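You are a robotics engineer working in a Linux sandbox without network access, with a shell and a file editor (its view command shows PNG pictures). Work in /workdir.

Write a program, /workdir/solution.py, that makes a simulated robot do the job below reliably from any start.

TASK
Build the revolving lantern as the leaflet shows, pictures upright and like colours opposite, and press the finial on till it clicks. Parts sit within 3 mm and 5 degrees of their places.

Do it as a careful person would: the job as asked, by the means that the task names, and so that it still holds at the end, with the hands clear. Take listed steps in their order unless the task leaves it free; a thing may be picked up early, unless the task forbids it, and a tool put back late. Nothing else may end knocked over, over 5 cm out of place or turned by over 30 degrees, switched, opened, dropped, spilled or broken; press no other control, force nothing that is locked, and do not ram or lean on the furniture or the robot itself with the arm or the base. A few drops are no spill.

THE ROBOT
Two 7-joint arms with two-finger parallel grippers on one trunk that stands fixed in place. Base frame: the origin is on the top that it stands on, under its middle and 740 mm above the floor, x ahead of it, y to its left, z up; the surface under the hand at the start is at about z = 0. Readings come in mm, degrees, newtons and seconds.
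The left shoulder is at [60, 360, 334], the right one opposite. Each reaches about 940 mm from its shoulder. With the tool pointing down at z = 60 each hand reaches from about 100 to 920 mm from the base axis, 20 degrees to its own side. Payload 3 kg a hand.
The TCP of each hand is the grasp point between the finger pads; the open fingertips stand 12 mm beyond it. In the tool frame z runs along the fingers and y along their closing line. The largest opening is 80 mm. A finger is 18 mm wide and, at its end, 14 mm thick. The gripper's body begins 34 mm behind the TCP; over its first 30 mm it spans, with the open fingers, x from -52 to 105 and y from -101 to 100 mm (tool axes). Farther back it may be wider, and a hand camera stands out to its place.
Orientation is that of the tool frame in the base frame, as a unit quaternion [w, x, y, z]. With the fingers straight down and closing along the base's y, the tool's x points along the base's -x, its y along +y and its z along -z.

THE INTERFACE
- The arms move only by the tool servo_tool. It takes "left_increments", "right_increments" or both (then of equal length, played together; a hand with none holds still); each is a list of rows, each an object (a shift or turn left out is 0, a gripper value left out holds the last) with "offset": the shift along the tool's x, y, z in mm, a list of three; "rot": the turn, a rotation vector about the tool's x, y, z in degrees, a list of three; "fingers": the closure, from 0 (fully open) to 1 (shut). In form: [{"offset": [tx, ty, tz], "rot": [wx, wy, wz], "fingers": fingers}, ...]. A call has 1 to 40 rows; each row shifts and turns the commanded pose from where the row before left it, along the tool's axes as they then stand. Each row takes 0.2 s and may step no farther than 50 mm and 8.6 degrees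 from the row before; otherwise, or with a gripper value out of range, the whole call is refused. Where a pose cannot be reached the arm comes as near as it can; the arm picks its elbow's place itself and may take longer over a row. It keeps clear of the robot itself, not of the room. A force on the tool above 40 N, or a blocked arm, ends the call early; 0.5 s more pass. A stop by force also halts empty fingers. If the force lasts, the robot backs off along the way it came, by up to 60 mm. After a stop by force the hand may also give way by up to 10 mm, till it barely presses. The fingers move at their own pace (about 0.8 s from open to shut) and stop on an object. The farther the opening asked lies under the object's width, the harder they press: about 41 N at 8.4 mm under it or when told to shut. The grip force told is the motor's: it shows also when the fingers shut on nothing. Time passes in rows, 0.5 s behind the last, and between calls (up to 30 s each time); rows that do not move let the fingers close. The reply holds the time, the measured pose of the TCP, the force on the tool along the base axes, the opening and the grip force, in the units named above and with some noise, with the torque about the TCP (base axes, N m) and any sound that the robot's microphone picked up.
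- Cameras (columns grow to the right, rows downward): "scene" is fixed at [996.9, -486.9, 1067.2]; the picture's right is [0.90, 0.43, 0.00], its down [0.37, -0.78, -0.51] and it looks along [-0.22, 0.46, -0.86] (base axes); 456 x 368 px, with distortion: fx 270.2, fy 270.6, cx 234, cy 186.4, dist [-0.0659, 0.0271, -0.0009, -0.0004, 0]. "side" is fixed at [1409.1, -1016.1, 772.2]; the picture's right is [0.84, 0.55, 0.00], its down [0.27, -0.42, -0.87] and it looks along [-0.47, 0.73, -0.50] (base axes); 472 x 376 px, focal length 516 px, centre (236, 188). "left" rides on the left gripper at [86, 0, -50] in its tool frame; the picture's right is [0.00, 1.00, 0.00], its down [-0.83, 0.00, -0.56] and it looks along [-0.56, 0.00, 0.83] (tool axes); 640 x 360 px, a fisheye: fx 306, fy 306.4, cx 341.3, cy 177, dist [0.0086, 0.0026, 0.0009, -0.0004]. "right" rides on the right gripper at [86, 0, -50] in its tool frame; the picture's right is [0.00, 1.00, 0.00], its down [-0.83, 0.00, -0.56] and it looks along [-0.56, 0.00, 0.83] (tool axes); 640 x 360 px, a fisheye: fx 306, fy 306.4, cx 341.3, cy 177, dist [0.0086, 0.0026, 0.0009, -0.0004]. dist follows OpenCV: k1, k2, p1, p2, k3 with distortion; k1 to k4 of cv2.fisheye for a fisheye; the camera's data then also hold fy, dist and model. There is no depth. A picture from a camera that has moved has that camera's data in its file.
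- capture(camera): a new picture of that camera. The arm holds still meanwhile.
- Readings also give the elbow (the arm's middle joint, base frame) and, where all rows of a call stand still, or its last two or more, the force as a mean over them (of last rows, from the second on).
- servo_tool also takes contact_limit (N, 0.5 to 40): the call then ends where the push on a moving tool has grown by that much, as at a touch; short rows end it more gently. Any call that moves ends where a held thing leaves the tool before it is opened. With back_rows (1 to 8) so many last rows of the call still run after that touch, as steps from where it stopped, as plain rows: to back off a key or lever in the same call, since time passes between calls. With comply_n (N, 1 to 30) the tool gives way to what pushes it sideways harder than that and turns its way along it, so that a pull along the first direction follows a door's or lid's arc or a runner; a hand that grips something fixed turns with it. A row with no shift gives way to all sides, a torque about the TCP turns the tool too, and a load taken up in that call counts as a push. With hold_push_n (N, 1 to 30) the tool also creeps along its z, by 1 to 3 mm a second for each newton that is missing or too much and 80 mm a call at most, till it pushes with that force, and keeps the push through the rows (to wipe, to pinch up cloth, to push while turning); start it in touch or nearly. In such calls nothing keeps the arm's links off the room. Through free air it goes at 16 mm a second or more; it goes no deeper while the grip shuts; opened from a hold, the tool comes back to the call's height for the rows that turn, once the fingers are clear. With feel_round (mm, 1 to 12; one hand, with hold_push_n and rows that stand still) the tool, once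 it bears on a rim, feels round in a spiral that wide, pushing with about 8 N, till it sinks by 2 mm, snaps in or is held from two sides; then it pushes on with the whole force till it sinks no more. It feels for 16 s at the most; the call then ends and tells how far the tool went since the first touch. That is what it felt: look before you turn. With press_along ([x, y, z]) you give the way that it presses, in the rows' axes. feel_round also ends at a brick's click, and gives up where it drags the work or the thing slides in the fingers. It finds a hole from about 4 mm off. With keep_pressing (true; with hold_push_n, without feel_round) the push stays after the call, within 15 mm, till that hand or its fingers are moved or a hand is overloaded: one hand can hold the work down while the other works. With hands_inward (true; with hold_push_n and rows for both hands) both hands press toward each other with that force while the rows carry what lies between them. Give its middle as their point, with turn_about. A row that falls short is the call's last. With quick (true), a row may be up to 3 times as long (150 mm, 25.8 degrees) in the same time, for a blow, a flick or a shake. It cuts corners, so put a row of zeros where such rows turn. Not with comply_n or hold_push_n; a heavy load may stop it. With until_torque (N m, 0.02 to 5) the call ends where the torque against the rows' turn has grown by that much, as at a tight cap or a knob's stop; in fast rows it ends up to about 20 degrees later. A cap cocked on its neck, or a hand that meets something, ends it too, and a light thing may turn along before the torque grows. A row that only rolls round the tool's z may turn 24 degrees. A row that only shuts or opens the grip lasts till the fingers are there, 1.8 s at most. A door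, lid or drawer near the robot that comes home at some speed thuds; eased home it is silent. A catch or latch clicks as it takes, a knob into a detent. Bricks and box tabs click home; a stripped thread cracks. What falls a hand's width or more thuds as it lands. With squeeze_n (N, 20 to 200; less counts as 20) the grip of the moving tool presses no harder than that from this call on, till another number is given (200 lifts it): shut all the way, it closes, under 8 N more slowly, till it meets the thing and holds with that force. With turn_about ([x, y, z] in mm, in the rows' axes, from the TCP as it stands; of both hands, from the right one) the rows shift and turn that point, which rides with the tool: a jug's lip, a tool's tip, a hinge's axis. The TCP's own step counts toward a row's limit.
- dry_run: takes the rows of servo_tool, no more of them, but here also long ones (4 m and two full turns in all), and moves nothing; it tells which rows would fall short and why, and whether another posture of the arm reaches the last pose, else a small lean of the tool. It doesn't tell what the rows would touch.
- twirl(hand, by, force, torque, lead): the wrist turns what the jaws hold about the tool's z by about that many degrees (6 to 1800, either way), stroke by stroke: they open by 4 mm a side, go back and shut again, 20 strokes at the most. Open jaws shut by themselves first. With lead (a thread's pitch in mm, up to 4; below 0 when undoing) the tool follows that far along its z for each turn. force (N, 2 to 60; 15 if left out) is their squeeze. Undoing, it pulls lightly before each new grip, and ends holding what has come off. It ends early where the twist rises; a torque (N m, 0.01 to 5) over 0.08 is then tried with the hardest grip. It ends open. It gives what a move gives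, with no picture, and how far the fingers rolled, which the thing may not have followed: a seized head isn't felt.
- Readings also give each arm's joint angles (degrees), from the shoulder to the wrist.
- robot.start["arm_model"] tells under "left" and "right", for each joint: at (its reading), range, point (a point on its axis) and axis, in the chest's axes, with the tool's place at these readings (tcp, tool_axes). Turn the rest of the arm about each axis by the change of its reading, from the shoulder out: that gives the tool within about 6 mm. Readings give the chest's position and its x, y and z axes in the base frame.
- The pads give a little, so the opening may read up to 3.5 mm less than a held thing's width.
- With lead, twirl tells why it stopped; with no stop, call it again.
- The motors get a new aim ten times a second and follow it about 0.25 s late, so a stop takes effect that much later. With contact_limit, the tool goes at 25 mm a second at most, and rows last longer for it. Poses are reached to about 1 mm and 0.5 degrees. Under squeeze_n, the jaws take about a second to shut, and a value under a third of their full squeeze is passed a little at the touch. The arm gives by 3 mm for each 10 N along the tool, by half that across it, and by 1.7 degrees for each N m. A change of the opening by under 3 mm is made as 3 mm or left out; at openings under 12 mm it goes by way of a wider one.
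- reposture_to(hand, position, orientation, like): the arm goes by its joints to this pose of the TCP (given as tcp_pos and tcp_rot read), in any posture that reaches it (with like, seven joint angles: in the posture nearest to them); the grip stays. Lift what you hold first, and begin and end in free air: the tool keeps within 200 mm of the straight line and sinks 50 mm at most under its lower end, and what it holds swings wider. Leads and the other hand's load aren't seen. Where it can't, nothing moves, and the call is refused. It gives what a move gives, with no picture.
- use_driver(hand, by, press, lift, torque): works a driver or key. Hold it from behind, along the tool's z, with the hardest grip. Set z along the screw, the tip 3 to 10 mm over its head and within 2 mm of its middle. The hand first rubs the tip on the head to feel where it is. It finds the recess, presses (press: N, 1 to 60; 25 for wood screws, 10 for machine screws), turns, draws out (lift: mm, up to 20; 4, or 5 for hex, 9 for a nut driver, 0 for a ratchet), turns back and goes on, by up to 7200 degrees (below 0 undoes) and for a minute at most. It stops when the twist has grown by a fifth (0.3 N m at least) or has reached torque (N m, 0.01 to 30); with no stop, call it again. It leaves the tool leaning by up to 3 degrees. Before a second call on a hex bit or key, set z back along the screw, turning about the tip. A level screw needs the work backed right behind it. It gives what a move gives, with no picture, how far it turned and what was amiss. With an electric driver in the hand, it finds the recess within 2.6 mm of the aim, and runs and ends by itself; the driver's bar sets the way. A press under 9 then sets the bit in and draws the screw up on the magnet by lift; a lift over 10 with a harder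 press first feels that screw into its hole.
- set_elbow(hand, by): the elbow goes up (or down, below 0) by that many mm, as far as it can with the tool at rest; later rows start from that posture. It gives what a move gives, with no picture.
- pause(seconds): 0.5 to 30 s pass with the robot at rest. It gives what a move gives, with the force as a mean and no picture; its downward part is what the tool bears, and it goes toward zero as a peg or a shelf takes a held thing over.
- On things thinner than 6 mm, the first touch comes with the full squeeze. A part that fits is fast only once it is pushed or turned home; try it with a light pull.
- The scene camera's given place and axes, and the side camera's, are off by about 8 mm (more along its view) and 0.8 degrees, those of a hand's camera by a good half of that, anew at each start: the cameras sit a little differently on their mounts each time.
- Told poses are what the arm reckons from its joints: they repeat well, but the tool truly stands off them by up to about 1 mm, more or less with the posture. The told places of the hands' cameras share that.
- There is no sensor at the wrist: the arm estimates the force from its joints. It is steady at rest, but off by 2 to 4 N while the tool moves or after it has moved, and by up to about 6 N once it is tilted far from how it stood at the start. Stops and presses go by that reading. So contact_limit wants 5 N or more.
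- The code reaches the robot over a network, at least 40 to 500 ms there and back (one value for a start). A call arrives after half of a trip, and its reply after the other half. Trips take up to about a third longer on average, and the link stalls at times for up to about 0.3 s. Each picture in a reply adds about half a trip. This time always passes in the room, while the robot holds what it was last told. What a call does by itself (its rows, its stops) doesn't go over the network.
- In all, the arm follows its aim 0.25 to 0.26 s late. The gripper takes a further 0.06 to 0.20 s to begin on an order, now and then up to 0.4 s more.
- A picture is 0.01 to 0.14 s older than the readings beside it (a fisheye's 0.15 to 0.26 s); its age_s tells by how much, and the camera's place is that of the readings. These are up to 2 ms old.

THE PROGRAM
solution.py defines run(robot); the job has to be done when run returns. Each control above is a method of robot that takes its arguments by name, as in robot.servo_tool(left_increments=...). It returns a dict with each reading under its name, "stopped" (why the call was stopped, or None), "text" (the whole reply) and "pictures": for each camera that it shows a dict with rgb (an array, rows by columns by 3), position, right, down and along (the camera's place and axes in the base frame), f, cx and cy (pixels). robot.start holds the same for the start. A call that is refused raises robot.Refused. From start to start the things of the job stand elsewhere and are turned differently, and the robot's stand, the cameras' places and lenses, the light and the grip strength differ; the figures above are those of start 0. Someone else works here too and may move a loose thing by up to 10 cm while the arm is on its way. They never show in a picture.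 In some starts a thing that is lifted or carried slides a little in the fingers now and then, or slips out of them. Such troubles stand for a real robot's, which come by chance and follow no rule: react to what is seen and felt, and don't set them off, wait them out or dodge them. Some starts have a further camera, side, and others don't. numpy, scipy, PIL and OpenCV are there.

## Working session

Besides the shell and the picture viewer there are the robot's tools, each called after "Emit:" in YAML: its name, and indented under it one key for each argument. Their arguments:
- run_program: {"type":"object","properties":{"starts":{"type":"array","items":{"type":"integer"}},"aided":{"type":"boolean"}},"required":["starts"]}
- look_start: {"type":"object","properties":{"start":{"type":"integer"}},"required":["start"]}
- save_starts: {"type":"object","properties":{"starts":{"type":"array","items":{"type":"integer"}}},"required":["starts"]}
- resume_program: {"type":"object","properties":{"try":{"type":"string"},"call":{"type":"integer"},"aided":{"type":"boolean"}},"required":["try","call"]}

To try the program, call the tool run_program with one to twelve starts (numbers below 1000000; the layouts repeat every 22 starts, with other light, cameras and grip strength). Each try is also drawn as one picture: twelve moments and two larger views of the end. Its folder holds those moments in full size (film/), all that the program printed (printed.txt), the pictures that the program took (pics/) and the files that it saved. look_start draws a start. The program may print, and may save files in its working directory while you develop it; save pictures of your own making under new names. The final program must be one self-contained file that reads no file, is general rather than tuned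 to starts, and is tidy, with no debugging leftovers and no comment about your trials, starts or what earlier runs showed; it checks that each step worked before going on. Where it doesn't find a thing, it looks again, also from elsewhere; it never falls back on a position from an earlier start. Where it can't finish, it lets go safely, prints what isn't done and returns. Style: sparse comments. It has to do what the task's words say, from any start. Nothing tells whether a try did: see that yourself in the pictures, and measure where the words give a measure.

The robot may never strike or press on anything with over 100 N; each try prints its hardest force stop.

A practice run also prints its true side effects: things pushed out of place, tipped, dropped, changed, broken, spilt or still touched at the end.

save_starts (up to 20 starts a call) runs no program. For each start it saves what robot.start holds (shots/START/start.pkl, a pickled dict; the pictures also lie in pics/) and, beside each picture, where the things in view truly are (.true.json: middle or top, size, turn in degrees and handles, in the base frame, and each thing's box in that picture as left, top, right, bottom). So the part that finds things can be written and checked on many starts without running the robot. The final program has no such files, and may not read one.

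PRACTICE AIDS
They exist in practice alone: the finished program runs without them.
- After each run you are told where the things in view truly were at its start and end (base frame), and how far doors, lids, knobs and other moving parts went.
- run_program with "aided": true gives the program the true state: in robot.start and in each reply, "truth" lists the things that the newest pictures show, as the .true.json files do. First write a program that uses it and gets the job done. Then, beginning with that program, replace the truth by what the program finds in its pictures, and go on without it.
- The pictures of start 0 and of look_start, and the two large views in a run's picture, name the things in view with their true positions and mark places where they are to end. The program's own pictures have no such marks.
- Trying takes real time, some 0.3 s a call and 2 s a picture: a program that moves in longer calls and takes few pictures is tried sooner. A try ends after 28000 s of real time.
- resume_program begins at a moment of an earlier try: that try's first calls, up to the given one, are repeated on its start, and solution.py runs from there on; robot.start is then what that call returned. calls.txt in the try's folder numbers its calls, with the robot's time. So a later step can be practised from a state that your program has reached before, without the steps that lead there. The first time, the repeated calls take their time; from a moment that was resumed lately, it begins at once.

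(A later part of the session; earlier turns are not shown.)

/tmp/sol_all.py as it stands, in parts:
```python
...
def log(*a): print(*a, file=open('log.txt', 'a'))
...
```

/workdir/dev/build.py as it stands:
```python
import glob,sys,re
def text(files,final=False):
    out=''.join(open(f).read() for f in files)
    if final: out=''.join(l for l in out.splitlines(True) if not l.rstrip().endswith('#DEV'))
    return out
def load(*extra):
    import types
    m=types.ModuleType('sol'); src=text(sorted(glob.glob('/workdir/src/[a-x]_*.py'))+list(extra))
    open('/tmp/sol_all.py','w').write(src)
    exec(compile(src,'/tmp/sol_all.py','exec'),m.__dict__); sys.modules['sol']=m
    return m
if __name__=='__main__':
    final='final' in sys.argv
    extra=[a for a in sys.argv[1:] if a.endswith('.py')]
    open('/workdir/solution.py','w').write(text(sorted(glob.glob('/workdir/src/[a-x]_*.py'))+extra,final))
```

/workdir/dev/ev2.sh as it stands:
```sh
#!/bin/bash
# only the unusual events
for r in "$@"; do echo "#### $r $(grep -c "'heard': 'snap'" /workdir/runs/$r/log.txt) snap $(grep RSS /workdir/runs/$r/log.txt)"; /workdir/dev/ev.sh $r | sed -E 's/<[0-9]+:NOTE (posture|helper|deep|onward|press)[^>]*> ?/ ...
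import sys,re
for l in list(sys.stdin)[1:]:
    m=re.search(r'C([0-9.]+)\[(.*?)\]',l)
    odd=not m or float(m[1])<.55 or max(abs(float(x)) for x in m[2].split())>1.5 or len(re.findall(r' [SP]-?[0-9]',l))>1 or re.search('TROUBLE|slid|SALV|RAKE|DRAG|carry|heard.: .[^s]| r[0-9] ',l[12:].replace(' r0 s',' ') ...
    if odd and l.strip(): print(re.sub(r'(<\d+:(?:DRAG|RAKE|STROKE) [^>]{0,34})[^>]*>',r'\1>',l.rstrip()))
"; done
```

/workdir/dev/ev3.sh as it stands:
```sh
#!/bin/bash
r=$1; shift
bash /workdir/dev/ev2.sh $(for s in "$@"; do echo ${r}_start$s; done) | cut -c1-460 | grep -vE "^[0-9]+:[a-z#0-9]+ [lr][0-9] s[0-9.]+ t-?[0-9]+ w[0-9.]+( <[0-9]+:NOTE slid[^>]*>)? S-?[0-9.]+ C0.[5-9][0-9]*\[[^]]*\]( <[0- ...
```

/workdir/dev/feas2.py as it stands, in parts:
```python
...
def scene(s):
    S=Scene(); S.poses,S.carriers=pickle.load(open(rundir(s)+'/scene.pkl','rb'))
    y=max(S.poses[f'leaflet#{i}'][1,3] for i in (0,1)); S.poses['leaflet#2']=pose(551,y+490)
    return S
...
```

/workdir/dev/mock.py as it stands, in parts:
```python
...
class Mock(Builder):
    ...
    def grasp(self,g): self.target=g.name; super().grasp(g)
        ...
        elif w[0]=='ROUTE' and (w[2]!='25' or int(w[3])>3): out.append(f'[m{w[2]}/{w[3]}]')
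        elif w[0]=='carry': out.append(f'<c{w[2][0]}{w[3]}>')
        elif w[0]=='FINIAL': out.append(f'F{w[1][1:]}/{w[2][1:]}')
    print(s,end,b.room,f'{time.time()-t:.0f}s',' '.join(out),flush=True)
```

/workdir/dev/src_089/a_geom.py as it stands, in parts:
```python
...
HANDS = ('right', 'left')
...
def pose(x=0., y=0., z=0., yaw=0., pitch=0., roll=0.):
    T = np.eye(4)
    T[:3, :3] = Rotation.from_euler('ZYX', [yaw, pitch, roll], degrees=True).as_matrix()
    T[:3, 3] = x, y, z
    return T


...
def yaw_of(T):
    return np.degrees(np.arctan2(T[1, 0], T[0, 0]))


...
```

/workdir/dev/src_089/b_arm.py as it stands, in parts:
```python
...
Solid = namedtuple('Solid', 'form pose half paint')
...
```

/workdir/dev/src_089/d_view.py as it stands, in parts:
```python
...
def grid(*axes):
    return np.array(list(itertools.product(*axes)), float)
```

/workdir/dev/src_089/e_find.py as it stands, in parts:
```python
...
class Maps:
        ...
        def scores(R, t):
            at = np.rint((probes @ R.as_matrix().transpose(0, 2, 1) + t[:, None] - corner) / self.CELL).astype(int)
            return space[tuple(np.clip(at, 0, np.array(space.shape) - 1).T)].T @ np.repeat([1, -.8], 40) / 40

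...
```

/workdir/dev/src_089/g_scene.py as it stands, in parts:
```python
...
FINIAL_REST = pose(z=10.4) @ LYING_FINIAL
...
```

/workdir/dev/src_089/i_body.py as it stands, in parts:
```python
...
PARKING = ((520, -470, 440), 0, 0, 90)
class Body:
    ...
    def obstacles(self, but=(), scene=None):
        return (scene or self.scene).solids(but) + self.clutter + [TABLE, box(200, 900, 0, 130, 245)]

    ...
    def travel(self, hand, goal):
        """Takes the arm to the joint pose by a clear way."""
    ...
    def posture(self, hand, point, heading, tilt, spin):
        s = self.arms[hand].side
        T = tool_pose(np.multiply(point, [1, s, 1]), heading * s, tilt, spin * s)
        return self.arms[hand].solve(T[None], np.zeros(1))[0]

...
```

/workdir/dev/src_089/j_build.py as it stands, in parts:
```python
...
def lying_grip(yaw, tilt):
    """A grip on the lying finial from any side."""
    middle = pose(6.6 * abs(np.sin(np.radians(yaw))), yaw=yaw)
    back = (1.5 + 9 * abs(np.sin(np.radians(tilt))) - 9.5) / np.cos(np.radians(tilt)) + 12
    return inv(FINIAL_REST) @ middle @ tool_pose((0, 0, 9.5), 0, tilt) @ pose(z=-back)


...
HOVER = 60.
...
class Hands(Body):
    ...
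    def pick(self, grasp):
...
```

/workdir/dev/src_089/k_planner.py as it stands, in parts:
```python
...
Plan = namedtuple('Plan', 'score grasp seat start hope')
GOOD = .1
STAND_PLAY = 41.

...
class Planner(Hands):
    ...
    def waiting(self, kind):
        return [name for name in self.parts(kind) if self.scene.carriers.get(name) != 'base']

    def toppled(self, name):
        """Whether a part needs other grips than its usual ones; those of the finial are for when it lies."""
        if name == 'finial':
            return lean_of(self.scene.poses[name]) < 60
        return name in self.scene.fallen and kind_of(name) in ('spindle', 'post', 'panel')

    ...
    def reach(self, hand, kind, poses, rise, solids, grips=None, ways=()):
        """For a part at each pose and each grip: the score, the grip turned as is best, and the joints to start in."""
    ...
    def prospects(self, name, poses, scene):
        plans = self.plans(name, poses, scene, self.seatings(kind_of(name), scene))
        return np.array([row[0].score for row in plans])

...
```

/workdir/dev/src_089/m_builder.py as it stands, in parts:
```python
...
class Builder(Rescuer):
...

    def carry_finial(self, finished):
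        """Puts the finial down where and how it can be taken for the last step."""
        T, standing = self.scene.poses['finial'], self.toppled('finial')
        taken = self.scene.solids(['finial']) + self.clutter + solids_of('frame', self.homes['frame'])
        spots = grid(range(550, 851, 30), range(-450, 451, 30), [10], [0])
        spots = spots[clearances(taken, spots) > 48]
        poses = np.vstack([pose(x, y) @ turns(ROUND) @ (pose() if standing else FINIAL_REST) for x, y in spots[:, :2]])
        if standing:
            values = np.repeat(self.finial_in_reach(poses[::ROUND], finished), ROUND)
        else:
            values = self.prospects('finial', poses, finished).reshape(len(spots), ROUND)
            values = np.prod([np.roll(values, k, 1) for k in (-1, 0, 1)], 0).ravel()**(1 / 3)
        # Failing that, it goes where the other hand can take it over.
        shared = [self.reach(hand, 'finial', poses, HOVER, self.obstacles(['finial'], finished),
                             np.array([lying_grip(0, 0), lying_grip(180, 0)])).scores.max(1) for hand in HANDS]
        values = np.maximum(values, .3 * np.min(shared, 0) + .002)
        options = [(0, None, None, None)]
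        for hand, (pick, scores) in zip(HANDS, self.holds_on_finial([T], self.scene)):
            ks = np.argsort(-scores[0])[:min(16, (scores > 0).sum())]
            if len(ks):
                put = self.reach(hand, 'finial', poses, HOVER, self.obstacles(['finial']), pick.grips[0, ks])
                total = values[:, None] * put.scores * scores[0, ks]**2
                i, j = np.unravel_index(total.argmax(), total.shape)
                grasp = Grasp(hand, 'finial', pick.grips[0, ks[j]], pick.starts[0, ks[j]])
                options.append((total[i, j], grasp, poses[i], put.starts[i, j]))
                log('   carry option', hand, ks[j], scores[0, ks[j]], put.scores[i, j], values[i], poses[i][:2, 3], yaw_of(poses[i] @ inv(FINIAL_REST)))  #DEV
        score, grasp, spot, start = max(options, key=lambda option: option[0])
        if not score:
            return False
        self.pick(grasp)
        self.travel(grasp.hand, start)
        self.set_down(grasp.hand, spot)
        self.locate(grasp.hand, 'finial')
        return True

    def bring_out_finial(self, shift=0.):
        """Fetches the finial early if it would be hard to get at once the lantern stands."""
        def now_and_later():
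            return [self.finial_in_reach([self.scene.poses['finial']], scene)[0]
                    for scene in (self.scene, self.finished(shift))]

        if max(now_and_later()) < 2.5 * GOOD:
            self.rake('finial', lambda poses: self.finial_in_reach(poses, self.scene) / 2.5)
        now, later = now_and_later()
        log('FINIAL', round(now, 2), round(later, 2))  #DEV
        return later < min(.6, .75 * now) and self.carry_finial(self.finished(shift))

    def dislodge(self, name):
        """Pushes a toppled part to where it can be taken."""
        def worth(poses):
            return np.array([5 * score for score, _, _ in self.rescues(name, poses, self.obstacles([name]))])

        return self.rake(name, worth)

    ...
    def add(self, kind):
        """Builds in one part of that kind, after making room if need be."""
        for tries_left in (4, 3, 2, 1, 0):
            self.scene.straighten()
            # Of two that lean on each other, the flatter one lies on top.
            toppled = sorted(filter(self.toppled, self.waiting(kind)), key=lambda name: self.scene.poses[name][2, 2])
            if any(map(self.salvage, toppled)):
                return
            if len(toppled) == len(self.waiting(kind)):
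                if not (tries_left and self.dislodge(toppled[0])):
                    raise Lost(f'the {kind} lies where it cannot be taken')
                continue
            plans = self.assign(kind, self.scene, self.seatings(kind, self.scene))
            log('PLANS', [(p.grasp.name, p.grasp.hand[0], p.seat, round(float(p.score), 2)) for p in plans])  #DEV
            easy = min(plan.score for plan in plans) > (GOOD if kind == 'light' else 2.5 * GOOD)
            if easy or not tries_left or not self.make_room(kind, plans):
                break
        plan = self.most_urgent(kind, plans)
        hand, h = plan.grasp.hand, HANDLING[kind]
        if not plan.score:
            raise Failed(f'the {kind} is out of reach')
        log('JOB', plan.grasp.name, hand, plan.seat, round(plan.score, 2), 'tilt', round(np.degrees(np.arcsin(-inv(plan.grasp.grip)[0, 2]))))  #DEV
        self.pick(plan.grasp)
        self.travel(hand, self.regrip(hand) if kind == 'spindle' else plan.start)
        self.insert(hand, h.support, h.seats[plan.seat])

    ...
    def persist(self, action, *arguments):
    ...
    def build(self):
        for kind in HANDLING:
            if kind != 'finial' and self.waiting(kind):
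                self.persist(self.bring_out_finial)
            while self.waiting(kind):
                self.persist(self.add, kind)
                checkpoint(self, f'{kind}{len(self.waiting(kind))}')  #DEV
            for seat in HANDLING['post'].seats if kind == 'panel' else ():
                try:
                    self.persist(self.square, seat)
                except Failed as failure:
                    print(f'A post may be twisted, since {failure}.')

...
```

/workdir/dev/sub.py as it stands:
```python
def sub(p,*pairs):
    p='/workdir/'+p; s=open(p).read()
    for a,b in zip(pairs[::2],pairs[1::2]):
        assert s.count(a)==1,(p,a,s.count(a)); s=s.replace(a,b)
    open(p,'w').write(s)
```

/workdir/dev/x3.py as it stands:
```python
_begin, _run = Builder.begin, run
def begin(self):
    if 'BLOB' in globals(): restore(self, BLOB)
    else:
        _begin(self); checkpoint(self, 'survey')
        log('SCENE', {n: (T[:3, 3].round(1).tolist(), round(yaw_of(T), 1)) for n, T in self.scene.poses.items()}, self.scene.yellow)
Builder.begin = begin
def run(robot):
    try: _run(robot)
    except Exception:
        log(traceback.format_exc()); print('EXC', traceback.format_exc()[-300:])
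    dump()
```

```bash
cd /workdir; bash dev/ev3.sh 089 {185..192}; grep -v "^  fit" runs/089_start185/log.txt | sed -n '/== roof0/,$p' | cut -c1-200 | head -150
```

```text
#### 089_start185 0 snap RSS 833 cpu 374
<76:RAKE finial 0.10392728809296103 ('right> <97:STROKE 0.24367315331922948 0.208698404221> w0.45 S0.8 C0.74[ 0.39 -0.15 0.35] <212:RAKE light 0.1074578441693945 ('left', > <236:STROKE 0.21706427914353396 0.178142835002> w0.51 S-1.0 C0.6[-0.23 -0.49 -0.1 ]
1799:roof r0 s0.97 t0 w0.34 <1846:NOTE slid [ 0.1 1.3 -7.9]> S0.1 C0.6[0.02 0.47 0.31] <1902:carry> <2009:TROUBLE the finial slipped out of the fingers> <2224:TROUBLE the finial is out of reach> <2228:TROUBLE the finial is out of reach> <2232:TROUBLE the finial is out of reach> <2236:TROUBLE the finial is out of reach> <2240:TROUBLE the finial is out of reach> <2244:TROUBLE the finial is out of reach> <2248:TROUBLE the finial is out of reach>
#### 089_start186 1 snap RSS 669 cpu 232
1258:panel#2 l1 s0.9 t5 <1291:TROUBLE the panel could not be reached>
#### 089_start187 1 snap RSS 773 cpu 257
<77:carry> <78:carry> <275:RAKE light 0.20779787719194653 ('left',> <298:STROKE 0.3187925422993488 0.2902378522862> w0.41 S-0.6 C0.53[-0.34 0.16 -0.15]
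501:spindle l0 s0.81 t-15 w0.41 S0.7 C0.75[1.93 0.05 1.8 ] <638:TROUBLE the spindle does not sit right> <641:SALVAGE spindle 0.831 ('left', 26, 0, array([ 0., 0., 73., 151., -63., 41.]> w0.27 S-0.6 C0.78[-0.86 -1.09 -0.53]
2009:frame r0 s0.92 t0 <2022:TROUBLE the frame could not be reached>
#### 089_start188 1 snap RSS 642 cpu 201
#### 089_start189 1 snap RSS 252 cpu 208
#### 089_start190 1 snap RSS 873 cpu 309
<77:carry> <274:RAKE light 0.04022666666288865 ('left',> <298:STROKE 0.13313565207867362 0.089435478753> <313:{'heard': 'thud'}> <315:TROUBLE the post slipped out of the fingers>
634:drum l0 s0.55 t20 w0.75 S1.1 C0.68[0.43 0.38 0.69] <732:SALVAGE post#0 0.072 ('left', 30, 0, array([ -8., 0., 85., 103., 0., 147.])> w0.39 S0.9 C0.66[-0.29 0.02 0.52]
#### 089_start191 1 snap RSS 396 cpu 206
#### 089_start192 1 snap RSS 684 cpu 215
320:drum l0 s0.75 t40 w1.09 <400:NOTE slid [ 3.6 3.3 -0.3]> S1.0 S0.7 C0.58[0.41 0.11 0.98] <440:DRAG post stand post#0 left [35. 7. 0.]>
== roof0 call 726 t 1095.2
PLANS [('finial', 'r', 0, 0.0)]
   carry option right 24 0.7884026486702795 0.9789085888047441 0.5036318227755128 [ 764.7  -201.85] -120.00000000000001
  [729 1120.3] servo r  p[702.6 -11.  232.2] F[-0.2  1.   0.5] M[-0.03 -0.04 -0.13] g42.2  
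ROUTE left 25 1
  [730 1122.3] repos l  p[557.7 211.5 292.5] F[ 2.2  1.7 -2.6] M[-0.09 -0.03  0.06] g30.1  
  [731 1124.3] repos l  p[572.5 324.8 342.2] F[ 1.7  0.5 -2.7] M[-0.2   0.01  0.17] g30.1  
  [732 1126.4] repos l  p[553.1 413.5 388.6] F[ 1.9  1.  -1.1] M[-0.14  0.09  0.  ] g30.1  
  [733 1128.4] repos l  p[520.3 469.7 440.3] F[ 2.2 -1.5 -2. ] M[ 0.15  0.24 -0.09] g30.1  
ROUTE right 25 3
  [734 1129.7] repos r  p[714.2  -1.5 283.6] F[-1.1 -0.7 -0.6] M[ 0.13 -0.08 -0.21] g42.2  
  [735 1131.6] repos r  p[779.4 -53.3 217.6] F[ 0.7 -0.1 -0.8] M[ 0.17  0.11 -0.33] g42.2  
  [736 1133.5] repos r  p[ 829.6 -115.1  156.4] F[-1.4  1.4  1.5] M[-0.09 -0.1  -0.25] g42.2  
  [737 1135.4] repos r  p[ 866.7 -184.4  103.7] F[-0.4  0.4  0.5] M[ 0.07 -0.01 -0.16] g42.2  
  [738 1136.4] repos r  p[ 866.8 -182.9   76.2] F[-0.7 -0.4  0.7] M[ 0.04 -0.03 -0.12] g42.2  
  [739 1137.5] pause r  p[ 866.8 -183.    76.1] F[-0.8 -0.4  0.6] M[ 0.03 -0.03 -0.13] g42.2  
  view 162 right
  [741 1143.7] servo r  p[ 866.  -184.7   43.5] F[-1.5 -1.   1.5] M[ 0.16  0.08 -0.13] g42.2  
  [742 1145.5] servo r {'contact_limit': 8} p[ 865.9 -184.1   16.6] F[-0.3 -0.6  0.2] M[ 0.02 -0.08 -0.25] g42.2  
  [743 1146.5] servo r  p[ 865.8 -184.    16.5] F[-0.3 -0.5  0.1] M[ 0.02 -0.08 -0.25] g19.5  
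  [744 1148.4] servo r  p[ 866.  -183.8   41.7] F[ 0.3 -1.9  0.7] M[ 0.29  0.04 -0.09] g19.5  
  [745 1149.6] servo r  p[ 865.4 -183.7   75.5] F[-2.5 -1.1  0.5] M[ 0.17 -0.16 -0.18] g19.5  
ROUTE right 25 1
  [746 1151.6] repos r  p[ 835.3 -183.8   61.1] F[ 0.4 -0.4 -0.4] M[ 0.04  0.05 -0.22] g0.0 stopped (right hand): the held thing left the tool; the commanded pose is n 
TROUBLE the finial slipped out of the fingers
  [747 1153.0] servo r  p[ 835.4 -183.8   61.3] F[ 0.5 -0.6 -0.6] M[ 0.07  0.04 -0.22] g12.0  
  [748 1155.0] servo r  p[ 834.9 -184.   111.5] F[ 2.2 -0.5  0.3] M[ 0.16  0.24 -0.23] g12.0  
  [749 1156.1] pause r  p[ 835.  -184.1  111.6] F[ 2.1 -0.5  0.3] M[ 0.15  0.23 -0.23] g12.0  
  view 163 right
ROUTE right 25 1
  [751 1158.0] repos r  p[ 790.1 -110.   340.4] F[-1.9 -0.7  0.3] M[ 0.08 -0.25 -0.23] g12.0  
  [752 1159.2] pause r  p[ 790.2 -109.9  340.3] F[-1.8 -0.7  0.5] M[ 0.07 -0.24 -0.24] g12.0  
  view 164 right
ROUTE right 25 1
  [754 1161.2] repos r  p[ 759.1 -135.5  358.1] F[0.6 0.5 0.6] M[ 0.03  0.02 -0.17] g12.0  
  [755 1163.0] repos r  p[ 719.7 -160.1  379.9] F[ 0.2 -0.1  0.9] M[ 0.15 -0.01 -0.04] g12.0  
  [756 1164.1] pause r  p[ 719.8 -160.2  380.1] F[ 0.3 -0.2  0.8] M[ 0.16 -0.01 -0.04] g12.0  
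  view 165 right
ROUTE right 25 1
  [758 1178.3] repos r  p[ 714.4 -173.7  383.4] F[-0.4  0.5  0.6] M[ 0.12 -0.05 -0.15] g12.0  
  [759 1180.5] repos r  p[ 707.3 -186.6  387. ] F[-0.9 -0.3 -0.3] M[ 0.03 -0.11 -0.11] g12.0  
  [760 1182.6] repos r  p[ 699.8 -200.2  390.2] F[ 1.  -1.1  1.2] M[ 0.17  0.05 -0.11] g12.0  
  [761 1183.7] pause r  p[ 699.9 -200.2  390.4] F[ 0.9 -0.7  1.1] M[ 0.12  0.03 -0.11] g12.0  
  view 166 right
PLANS [('finial', 'r', 0, 0.0)]
TROUBLE the finial is out of reach
  [763 1214.8] servo r  p[ 699.8 -200.2  390.4] F[ 0.8 -0.7  1.2] M[ 0.12  0.03 -0.12] g24.0  
  [764 1215.6] servo r  p[ 699.8 -200.2  390.4] F[ 0.8 -0.7  1.1] M[ 0.12  0.02 -0.12] g24.0  
PLANS [('finial', 'r', 0, 0.0)]
TROUBLE the finial is out of reach
  [765 1236.1] servo r  p[ 699.8 -200.2  390.3] F[ 0.8 -0.8  1.3] M[ 0.13  0.03 -0.12] g36.0  
  [766 1236.9] servo r  p[ 699.8 -200.2  390.3] F[ 0.8 -0.8  1.1] M[ 0.13  0.03 -0.12] g36.0  
PLANS [('finial', 'r', 0, 0.0)]
TROUBLE the finial is out of reach
  [767 1256.8] servo r  p[ 699.8 -200.2  390.3] F[ 0.8 -0.8  1.1] M[ 0.13  0.02 -0.12] g48.0  
  [768 1257.6] servo r  p[ 699.8 -200.2  390.3] F[ 0.8 -0.8  1.1] M[ 0.13  0.03 -0.12] g48.0  
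PLANS [('finial', 'r', 0, 0.0)]
TROUBLE the finial is out of reach
  [769 1277.5] servo r  p[ 699.8 -200.2  390.3] F[ 0.8 -1.   1. ] M[ 0.15  0.02 -0.12] g60.0  
  [770 1278.3] servo r  p[ 699.8 -200.2  390.3] F[ 0.8 -0.9  1. ] M[ 0.13  0.02 -0.12] g60.0  
PLANS [('finial', 'r', 0, 0.0)]
TROUBLE the finial is out of reach
  [771 1295.9] servo r  p[ 699.8 -200.2  390.3] F[ 0.8 -1.   1. ] M[ 0.13  0.01 -0.13] g72.0  
  [772 1296.7] servo r  p[ 699.8 -200.2  390.3] F[ 0.7 -1.   1.1] M[ 0.13  0.   -0.12] g72.0  
PLANS [('finial', 'r', 0, 0.0)]
TROUBLE the finial is out of reach
  [773 1314.2] servo r  p[ 699.8 -200.2  390.3] F[ 0.8 -1.   1.1] M[ 0.15  0.01 -0.12] g80.0  
  [774 1315.0] servo r  p[ 699.8 -200.2  390.3] F[ 0.8 -1.1  1.2] M[ 0.15  0.   -0.13] g80.0  
PLANS [('finial', 'r', 0, 0.0)]
TROUBLE the finial is out of reach
ROUTE right 25 1
  [775 1332.5] repos r  p[ 671.8 -283.7  413.3] F[ 0.3 -0.6 -0.6] M[ 0.24 -0.01 -0.27] g80.0  
  [776 1334.5] repos r  p[ 630.3 -358.   429.5] F[ 0.7 -0.1  0.4] M[ 0.06  0.15 -0.17] g80.0  
  [777 1336.5] repos r  p[ 578.3 -419.8  438.7] F[ 0.3 -0.8 -0.1] M[ 0.23  0.07 -0.1 ] g80.0  
  [778 1338.4] repos r  p[ 520.1 -469.5  440.1] F[ 1.4 -0.5 -0.8] M[ 0.04  0.15 -0.04] g80.0  
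RSS 833 cpu 374
```

View /workdir/runs/089_start185/film.png

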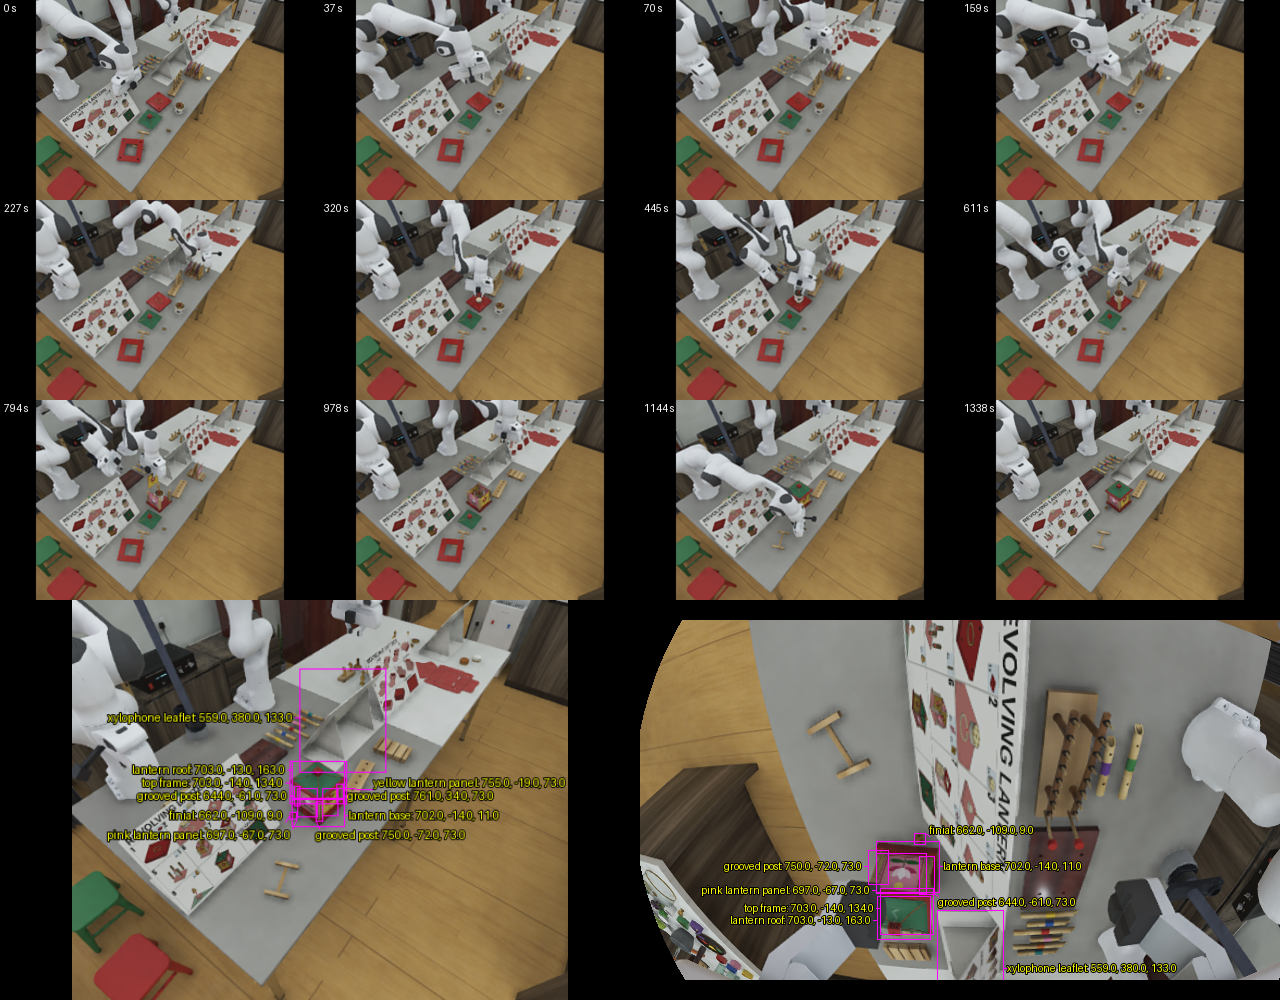

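```bash
cd /workdir/dev; grep "^  fit" ../runs/089_start185/log.txt | tail -4 | cut -c1-170; cat > t185.py <<'EOF'
import build,sys
build.load('/workdir/dev/hooks.py')
import sol,time
from sol import *
sol.log=lambda *a: None
class Rob:
    class Refused(Exception): pass
def mk(run,tag):
    r=Rob(); r.start=pickle.load(open(f'/workdir/shots/0/start.pkl','rb')); b=Builder(r)
    d,sc,n=pickle.load(open(f'/workdir/runs/{run}/cp_{tag}.pkl','rb'))
    b.__dict__.update(d); b.scene.__dict__.update(sc); b.clutter=[Solid(*c) for c in b.clutter]; b.loads=dict.fromkeys(HANDS)
    b.joints=lambda h: b.posture(h,*PARKING)
    return b
if __name__=='__main__':
    b=mk('089_start185','roof0')
    print({n:(T[:3,3].round().tolist(),round(yaw_of(T))) for n,T in b.scene.poses.items() if n.startswith(('leaf','base'))})
    sides=grid(range(0,360,10),range(-55,56,5))
    G=np.array([lying_grip(*s) for s in sides])
    for yaw in (45,135,225,315):
        T=pose(662,-109,0,yaw)@FINIAL_REST
        for roll in (0,-15,15):
          for h in HANDS:
            r=b.reach(h,'finial',[T],HOVER,b.obstacles(['finial']),G@pose(roll=roll)@pose(z=-3*abs(roll)/15))
            k=np.argsort(-r.scores[0])[:3]
            if r.scores.max(): print(yaw,roll,h,[(sides[i].tolist(),round(r.scores[0,i],2)) for i in k if r.scores[0,i]])
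EOF
time python t185.py; cd ../runs; echo; for d in 0{62,63,76,80,82,83,84,85,87,89}_start*; do [ -f $d/log.txt ] && echo -n "$(sed -n '/== roof0/,$p' $d/log.txt | grep -c 'carry option' | sed 's/^[1-9].*/1/')"; done; echo
```

```text
  fit 1239 finial v[163, 164, 165, 166] share 0.31 d[  0.92   1.75   0.    -0.    -1.24 -13.53] at [ 738.88 -290.34   13.44] yaw -179.0 lean 107.8
  fit 1240 finial v[163, 164, 165, 166] share 0.33 d[ 2.39 -2.45  0.    0.   -1.95 17.89] at [ 760.7  -283.04   13.32] yaw 33.9 lean 107.1
  fit 1241 finial v[163, 164, 165, 166] share 0.24 d[ 2.75 -2.15 -0.   -0.   -2.43 -7.05] at [ 809.97 -262.57   13.24] yaw 37.4 lean 106.6
  fit 1242 finial v[163, 164, 165, 166] share 0.30 d[ -0.23   4.82  -0.    -0.     1.59 -35.24] at [ 787.51 -271.98   13.88] yaw -169.0 lean 110.5
{'leaflet#0': ([551.0, -379.0, 0.0], 0), 'leaflet#1': ([558.0, 382.0, 0.0], -180), 'base': ([703.0, -12.0, -0.0], 84)}

110001111010010101110010111111101111100011111100001111110011000111110101
real	0m1.530s
user	0m1.425s
sys	0m0.145s
```

```bash
cd /workdir; PYTHONPATH=dev python - <<'EOF'
from sub import sub
sub('src/m_builder.py',
"""    def carry_finial(self, finished):
        \"\"\"Puts the finial down where and how it can be taken for the last step.\"\"\"
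""",
"""    def carry_finial(self, finished, least=0.):
        \"\"\"Puts the finial down where and how it can be taken for the last step, if a place is worth enough.\"\"\"
""",
"""        # Failing that, it goes where the other hand can take it over.
        shared = [self.reach(hand, 'finial', poses, HOVER, self.obstacles(['finial'], finished),
                             np.array([lying_grip(0, 0), lying_grip(180, 0)])).scores.max(1) for hand in HANDS]
        values = np.maximum(values, .3 * np.min(shared, 0) + .002)
        options = [(0, None, None, None)]
""",
"""        # Failing that, it goes where the other hand can take it over.
        shared = [self.reach(hand, 'finial', poses, HOVER, self.obstacles(['finial'], finished),
                             np.array([lying_grip(0, 0), lying_grip(180, 0)])).scores.max(1) for hand in HANDS]
        values = np.maximum(values, .3 * np.min(shared, 0) + .002)
        values, options = values * (values > least), [(0, None, None, None)]
""",
"""        score, grasp, spot, start = max(options, key=lambda option: option[0])
        if not score:
            return False
        self.pick(grasp)
        self.travel(grasp.hand, start)
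""",
"""        score, grasp, spot, start = max(options, key=lambda option: option[0])
        if score <= least / 4:
            return False
        log('CARRY', round(score, 2), least)  #DEV
        self.pick(grasp)
        self.travel(grasp.hand, start)
""",
"""    def dislodge(self, name):
""",
"""    def lay_out_finial(self):
        \"\"\"Turns it the right way for the last step while a post is still free to push it with, should it roll off.\"\"\"
        self.bring_out_finial()
        finished = self.finished()
        if len(self.waiting('panel')) == 4 and self.prospects('finial', [self.scene.poses['finial']], finished) < EASY:
            self.carry_finial(finished, EASY + GOOD)

    def dislodge(self, name):
""",
"""                self.persist(self.bring_out_finial)
""",
"""                self.persist(self.lay_out_finial)
""",
"if max(now_and_later()) < 2.5 * GOOD:","if max(now_and_later()) < EASY:",
"(GOOD if kind == 'light' else 2.5 * GOOD)","(GOOD if kind == 'light' else EASY)")
sub('src/k_planner.py',"GOOD = .1\n","GOOD, EASY = .1, .25\n")
sub('dev/mock.py',"        elif w[0]=='carry': out.append(f'<c{w[2][0]}{w[3]}>')\n","        elif w[0]=='CARRY': out.append(f'<CARRY {w[1]} {w[2][:4]}>')\n")
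EOF
cat > /tmp/short.sh <<'EOF'
sed -E 's/ w\.[0-9]+| w1\.[0-9]+| \[m25[^]]*\]| F[.0-9]+\/[.0-9]+| Q[lr][-0-9]+:[0-9.]+//g; s/<STROKE[^>]*>//g; s/<DRAG ([a-z]+)[^>]*>/<D \1>/g'
EOF
(timeout 570 bash dev/mk.sh 0 1 2 3 4 5 6 7 | bash /tmp/short.sh | cut -c1-330)
```

```text
0 ok (7, 'NOTE deep [ 0.  0.') 41s <RAKE finial 0.05>  <CARRY 0.52 0.35> lil30:.56 spl-15:.79 drl0:.96 pol0:.85 pol10:.89 pol0:.95 pol-5:.95 <D panel> <D base> pal-10:.57 pal15:.81 pal5:.89 pal10:.88 frr0:.92 ror0:.97 fir65:.77
1 ok (7, 'NOTE deep [ 0.  0.') 55s <CARRY 0.59 0.35> lir-10:.9 spl-15:.76 drl20:.9 pol35:.57 pol20:.66 pol-10:.86 pol-5:.91 <D base> pal30:.43 pal-5:.82 pal5:.89 pal0:.92 frr20:.81 ror0:.96 fir65:.79
2 ok (14, 'ROUTE left 25 1') 46s <CARRY 0.2 0.0> <CARRY 0.32 0.35> lir-30:.57 spr30:.77 drl30:.5 <D post> por35:.66 pol5:.85 pol5:.9 pol-20:.77 pal20:.79 pal15:.86 pal0:.86 pal-5:.9 frr0:.96 ror0:.97 fil65:.59
3 ok (6, 'NOTE deep [ 0.  0.') 47s <CARRY 0.16 0.0> <CARRY 0.36 0.35> lir0:.92 spl-15:.82 drl10:.6 <D post> pol5:.96 pol5:.97 pol5:.95 pol0:.98 <D panel> pal0:.63 pal-10:.7 pal0:.92 pal0:.89 frr0:.97 ror-10:.86 fir65:.66
4 ok (13, 'ROUTE left 25 5') 50s <CARRY 0.56 0.35> lir30:.73 spr30:.84 drl40:.72 pol15:.87 pol0:.77 pol5:.76 pol-5:.89 <D panel> <D base> pal15:.65 pal15:.66 pal0:.93 pal-5:.88 frr0:.95 ror0:.97 fir65:.69
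5 ok (14, 'ROUTE left 25 2') 30s <RAKE finial 0.11>  <CARRY 0.11 0.0> lil-20:.52 spr30:.83 drl-10:.66 por30:.82 pol-5:.9 pol5:.85 pol5:.85 pal25:.71 pal20:.73 pal0:.91 pal0:.91 frr10:.95 ror0:.97 fir65:.82
6 ok (6, 'NOTE deep [ 0.  0.') 29s <CARRY 0.0 0.0> <CARRY 0.21 0.35> lil-40:.2 spl-15:.81 drl0:.86 pol15:.79 pol20:.78 pol-25:.58 pol5:.89 pal5:.66 pal10:.74 pal5:.88 pal0:.92 frr0:.91 ror0:.96 fil65:.83
7 ok (10, 'ROUTE left 25 4') 45s <CARRY 0.34 0.0> <RAKE light 0.04>  lil-20:.38 spr30:.84 drr40:.58 <D post> pol5:.84 por30:.81 por45:.72 pol5:.92 <D panel> pal20:.74 pal-5:.77 pal5:.91 pal0:.9 frr0:.93 ror0:.93 fir65:.75
```

```bash
cd /workdir; PYTHONPATH=dev python - <<'EOF'
from sub import sub
sub('src/m_builder.py',
"""        finished = self.finished()
        if len(self.waiting('panel')) == 4 and self.prospects('finial', [self.scene.poses['finial']], finished) < EASY:
            self.carry_finial(finished, EASY + GOOD)
""",
"""        if len(self.waiting('panel')) == 4 and not self.toppled('finial'):
            if self.prospects('finial', [self.scene.poses['finial']], self.finished())[0] < EASY:
                self.carry_finial(self.finished(), EASY + GOOD)
""")
EOF
(timeout 575 bash dev/mk.sh 8 9 10 11 12 13 14 15 16 17 18 19 20 21 | bash /tmp/short.sh | cut -c1-330)
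```

```text
8 ok (6, 'NOTE deep [ 0.  0.') 38s <CARRY 0.32 0.0> lil0:.91 spl-20:.77 drl20:.89 <D post> pol10:.89 pol-10:.74 pol-25:.64 pol5:.82 <D panel> pal0:.54 pal-5:.76 pal0:.91 pal0:.89 frr0:.93 ror-10:.9 fil65:.74
9 ok (15, 'ROUTE left 25 3') 97s <RAKE finial 0.12>  <RAKE light 0.10>  lil30:.7 spr30:.83 drl40:.62 <D post> pol10:.8 [m12/3] pol-10:.91 pol0:.91 pol0:.96 <D panel> pal-10:.69 pal5:.78 pal20:.81 pal0:.93 frr0:.92 ror0:.97 <CARRY 0.28 0.0> fir70:.41
10 ok (11, 'ROUTE left 25 2') 69s <RAKE finial 0.17>  lil0:.63 spr25:.84 drl10:.87 <D post> pol5:.92 pol0:.93 pol5:.95 pol5:.96 <D panel> pal15:.72 pal5:.72 pal5:.9 pal0:.91 frr0:.96 ror0:.98 <CARRY 0.14 0.0> fir70:.44
11 ok (6, 'NOTE deep [ 0.  0.') 44s <RAKE light 0.21>  lil-30:.39 <CARRY 0.14 0.35> spl-15:.78 drl-20:.7 pol0:.97 [m12/3] pol10:.89 pol-5:.95 pol0:.97 <D panel> pal-15:.62 pal5:.89 pal0:.9 pal0:.91 frr0:.92 ror0:.94 fir70:.36
12 ok (10, 'ROUTE left 25 2') 40s lil-10:.73 spr30:.81 drl20:.87 pol-5:.92 pol5:.83 pol15:.75 pol5:.96 pal-10:.54 pal5:.88 pal0:.91 pal0:.9 frr0:.93 ror0:.97 <CARRY 0.04 0.0> fil65:.52
13 ok (10, 'ROUTE left 25 3') 36s <RAKE light 0.23>  lil10:.53 spr30:.83 drl30:.76 <D post> pol5:.87 pol5:.9 pol10:.85 pol5:.94 <D panel> pal15:.83 pal-5:.9 pal5:.91 pal5:.91 frr0:.96 ror10:.9 fir70:.51
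14 ok (11, 'ROUTE left 25 4') 66s <CARRY 0.1 0.0> <CARRY 0.2 0.35> <RAKE light 0.04>  lil-30:.35 spr25:.84 drl20:.59 <D post> por40:.61 pol5:.87 pol5:.91 pol-15:.75 <D panel> <D base> pal30:.67 pal10:.88 pal0:.9 pal0:.9 frr0:.94 ror0:.98 fil65:.68
15 ok (11, 'ROUTE left 25 3') 34s <CARRY 0.33 0.0> lil-20:.16 spr25:.84 drl30:.76 <D post> pol5:.94 [m12/3] pol0:.96 por35:.77 pol5:.94 pal10:.55 pal25:.69 pal0:.9 pal0:.91 frr0:.96 ror0:.91 fir65:.73
16 ok (7, 'NOTE deep [ 0.  0.') 36s lil-10:.56 spl-15:.81 drl40:.73 <D post> pol-10:.86 pol5:.93 [m12/2] pol-5:.92 pol5:.95 <D panel> pal10:.69 pal5:.81 pal5:.89 pal0:.92 frr10:.94 ror0:.98 fir70:.4
17 ok (6, 'NOTE deep [ 0.  0.') 91s <CARRY 0.13 0.0> lil-30:.26 spl-15:.84 drl-20:.64 [m12/3] pol0:.95 pol5:.95 pol0:.96 pol0:.97 <D panel> pal15:.79 pal-5:.87 pal5:.91 pal0:.91 frr0:.93 ror0:.95 <CARRY 0.37 0.0> fir65:.79
18 ok (6, 'NOTE deep [ 0.  0.') 61s <RAKE light 0.21>  lil-20:.49 spl-15:.84 drl40:.53 pol0:.92 pol0:.85 pol15:.56 pol-10:.78 pal20:.84 pal5:.92 pal5:.9 pal-5:.91 frr0:.92 ror0:.98 <CARRY 0.04 0.0> fil65:.72
19 ok (11, 'ROUTE right 25 1') 65s <RAKE finial 0.00> <RAKE light 0.04>  lil-40:.11 <RAKE finial 0.00> spl-15:.79 <RAKE finial 0.00> drl10:.96 <RAKE finial 0.00> <D post> pol5:.92 pol20:.73 pol-10:.81 pol5:.97 <RAKE finial 0.05>  <CARRY 0.35 0.35> pal30:.41 pal-10:.81 pal5:.91 pal0:.91 frr30:.7 rol10:.91 fil65:.84
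20 ok (12, 'ROUTE left 25 3') 91s <RAKE finial 0.00> <RAKE light 0.09>  lir-30:.36 <RAKE finial 0.00> spr25:.8 <RAKE finial 0.00> drl30:.58 <RAKE finial 0.03>  <CARRY 0.05 0.0> <CARRY 0.43 0.35> pol10:.87 pol-20:.73 pol10:.92 pol0:.95 <D panel> pal10:.69 pal30:.75 pal10:.78 pal0:.94 frr0:.95 ror0:.92 fir70:.48
21 ok (11, 'ROUTE left 25 2') 42s <RAKE finial 0.00> lil-30:.4 <RAKE finial 0.05>  <CARRY 0.14 0.0> spr25:.8 <RAKE drum 0.23>  drl20:.6 <D post> pol20:.77 pol0:.92 pol-5:.9 pol-5:.95 pal-15:.47 pal0:.87 pal10:.88 pal0:.96 frr0:.97 ror-10:.86 fir65:.79
```

```bash
cd /workdir; ls -t dev/x*.py | head -20; for r in 069_start2 070_start2 071_start2 075_start2 079_start4; do echo "## $r"; cut -c1-230 runs/$r/printed.txt | head -32; done
```

```text
dev/x23.py
dev/x22.py
dev/x21.py
dev/x20.py
dev/x19.py
dev/x18.py
dev/x17.py
dev/x16.py
dev/x15.py
dev/x14.py
dev/x13.py
dev/x12.py
dev/x3.py
dev/x11.py
dev/x10.py
dev/x9.py
dev/x9b.py
dev/x9a.py
dev/x8.py
dev/x7.py
## 069_start2
right [0.79 0.83 0.96 0.77 0.   0.22]
left [0.   0.95 0.81 0.97 0.   0.17]
left [('lantern base', [687.0, -79.0, 11.0], 96.0, 0), ('pink lantern', [559.0, -127.0, 2.0], -80.0, 90)]
down [  -0.05 -107.34   16.  ] [-0.7  0.9  2.3]
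0 [-0.7 -0.2  0.5] [('lantern base', [690.0, -78.0, 11.0], 97.0, 0), ('pink lantern', [571.0, -126.0, 2.0], -83.0, 90)]
5 [-0.3 -0.1 -0.1] [('lantern base', [691.0, -78.0, 11.0], 97.0, 0), ('pink lantern', [571.0, -126.0, 2.0], -83.0, 90)]
15 [-0.1 -0.4 -0.4] [('lantern base', [691.0, -78.0, 11.0], 97.0, 0), ('pink lantern', [571.0, -126.0, 2.0], -83.0, 90)]
30 [-0.7  0.4 -0.2] [('lantern base', [691.0, -78.0, 11.0], 97.0, 0), ('pink lantern', [571.0, -126.0, 2.0], -83.0, 90)]
50 [-0.7 -0.7  0.5] [('lantern base', [691.0, -78.0, 11.0], 97.0, 0), ('pink lantern', [571.0, -126.0, 2.0], -83.0, 90)]
70 [-0.5  0.   0.9] [('lantern base', [691.0, -78.0, 11.0], 97.0, 0), ('pink lantern', [571.0, -126.0, 2.0], -83.0, 90)]
85 [0.  0.6 1.4] [('lantern base', [691.0, -78.0, 11.0], 97.0, 0), ('pink lantern', [571.0, -126.0, 2.0], -83.0, 90)]
95 [ 0.1 -0.9  0.3] [('lantern base', [691.0, -78.0, 11.0], 97.0, 0), ('pink lantern', [571.0, -126.0, 2.0], -83.0, 90)]
up [('lantern base', [691.0, -78.0, 11.0], 97.0, 0), ('pink lantern', [571.0, -126.0, 2.0], -83.0, 90)]
0.0 [('lantern base', [691.0, -78.0, 11.0], 97.0, 0), ('pink lantern', [571.0, -126.0, 2.0], -83.0, 90)]
0.0 [('lantern base', [691.0, -78.0, 11.0], 97.0, 0), ('pink lantern', [571.0, -126.0, 2.0], -83.0, 90)]
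## 070_start2
down [  0.21 -92.91  15.9 ] [-1.2  0.7 -0.3]
5 50 [-0.9  0.3  0.5] [([697.0, -76.0, 11.0], 97.0, 0), ([578.0, -125.0, 2.0], -83.0, 90)]
[([697.0, -76.0, 11.0], 97.0, 0), ([578.0, -125.0, 2.0], -83.0, 90)]
down [ -0.02 -77.56  15.  ] [-0.3 -0.6 -0.1]
2.5 80 [-0.7  0.5  0.6] [([702.0, -75.0, 11.0], 97.0, 0), ([583.0, -124.0, 2.0], -83.0, 90)]
[([702.0, -75.0, 11.0], 97.0, 0), ([583.0, -124.0, 2.0], -83.0, 90)]
down [  0.33 -78.01  14.8 ] [-0.5 -0.4  4.4]
2.5 80 [-1.8 -0.7 -0.9] [([708.0, -74.0, 11.0], 98.0, 0), ([589.0, -124.0, 2.0], -82.0, 90)]
[([708.0, -74.0, 11.0], 98.0, 0), ([589.0, -124.0, 2.0], -82.0, 90)]
## 071_start2
down [  0.48 -82.46  15.9 ] [-1.2  0.2  0.4]
8 0 [  0.68 -75.13  15.8 ] [-1.7 -0.3  0.1] [([691.0, -78.0, 11.0], 0, [0.0, 22.0]), ([571.0, -127.0, 2.0], 90, [0.0, 4.0])]
10 0 [  0.28 -72.66  15.9 ] [-1.6  0.5  0.5] [([693.0, -77.0, 11.0], 0, [0.0, 22.0]), ([574.0, -126.0, 2.0], 90, [0.0, 4.0])]
11 0.5 [  0.45 -71.27  17.1 ] [-1.3 -0.1 -0.8] [([695.0, -77.0, 11.0], 0, [0.0, 22.0]), ([575.0, -126.0, 2.0], 89, [0.0, 5.0])]
12 1 [  0.14 -70.53  16.8 ] [-1.8 -0.7 -0.1] [([695.0, -77.0, 11.0], 0, [0.0, 22.0]), ([576.0, -126.0, 2.0], 90, [0.0, 5.0])]
13 1.5 [  0.82 -69.91  16.9 ] [-1.4 -0.4  0.4] [([696.0, -77.0, 11.0], 0, [0.0, 22.0]), ([576.0, -126.0, 2.0], 90, [0.0, 4.0])]
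14 2 [  0.18 -67.71  17.7 ] [-1.6  0.5  0.1] [([698.0, -76.0, 11.0], 0, [0.0, 22.0]), ([578.0, -125.0, 2.0], 90, [0.0, 5.0])]
15 3 [  0.86 -67.09  19.3 ] [-1.1  1.1  0. ] [([698.0, -76.0, 11.0], 0, [0.0, 22.0]), ([579.0, -126.0, 3.0], 89, [0.0, 6.0])]
16 4 [  1.05 -67.22  20.1 ] [-0.5  0.6  0.2] [([698.0, -76.0, 11.0], 0, [0.0, 22.0]), ([579.0, -126.0, 2.0], 90, [0.0, 4.0])]
17 6 [ -0.47 -65.62  21.  ] [0.  0.  0.3] [([698.0, -76.0, 11.0], 0, [0.0, 22.0]), ([579.0, -126.0, 2.0], 90, [0.0, 4.0])]
18 8 [  1.05 -64.7   24.8 ] [-0.9  0.5  0.1] [([698.0, -76.0, 11.0], 0, [0.0, 22.0]), ([579.0, -126.0, 2.0], 90, [0.0, 4.0])]
## 075_start2
[ 518.1  -143.16    1.6 ] [[ 0.86 -0.03 -0.5 ]
 [-0.5   0.01 -0.86]
 [ 0.03  1.   -0.  ]]
right 0 0 [0. 0.]
right 0 180 [0. 0.]
right 1 0 [0. 0.]
right 1 180 [0. 0.]
right 2 0 [0.79 0.  ]
right 2 180 [0.66 0.  ]
right 3 0 [0. 0.]
right 3 180 [0. 0.]
left 0 0 [0. 0.]
left 0 180 [0. 0.]
left 1 0 [0. 0.]
left 1 180 [0. 0.]
left 2 0 [0.75 0.  ]
left 2 180 [0.82 0.  ]
left 3 0 [0. 0.]
left 3 180 [0. 0.]
Traceback (most recent call last):
  File "solution.py", line 2351, in run
    _, hand, H, tool, q = best
    ^^^^^^^^^^^^^^^^^^^
ValueError: not enough values to unpack (expected 5, got 1)

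## 079_start4
[0.7  0.42 0.57] [ 0.37  0.47 -0.8 ] [([767.0, 100.0, 19.0], 100)]
at [-3.4 -1.3  4.6] [([767.0, 100.0, 19.0], 100)]
[4.65 4.04 2.28] [([768.0, 101.0, 19.0], 100)]
[ 2.57  1.55 10.  ] [([773.0, 104.0, 20.0], 99)]
[ 3.43  2.06 10.  ] [([780.0, 107.0, 17.0], 98)]
[ 5.14  3.1  10.  ] [([780.0, 107.0, 17.0], 98)]
[ 6.85  4.13 10.  ] [([780.0, 107.0, 17.0], 98)]
gap 0.0 [([780.0, 107.0, 17.0], 98)]
```

```bash
cd /workdir; python dev/build.py dev/hooks.py dev/x3.py; rm -rf dev/src_090; cp -r src dev/src_090
```

```text
(no output)
```

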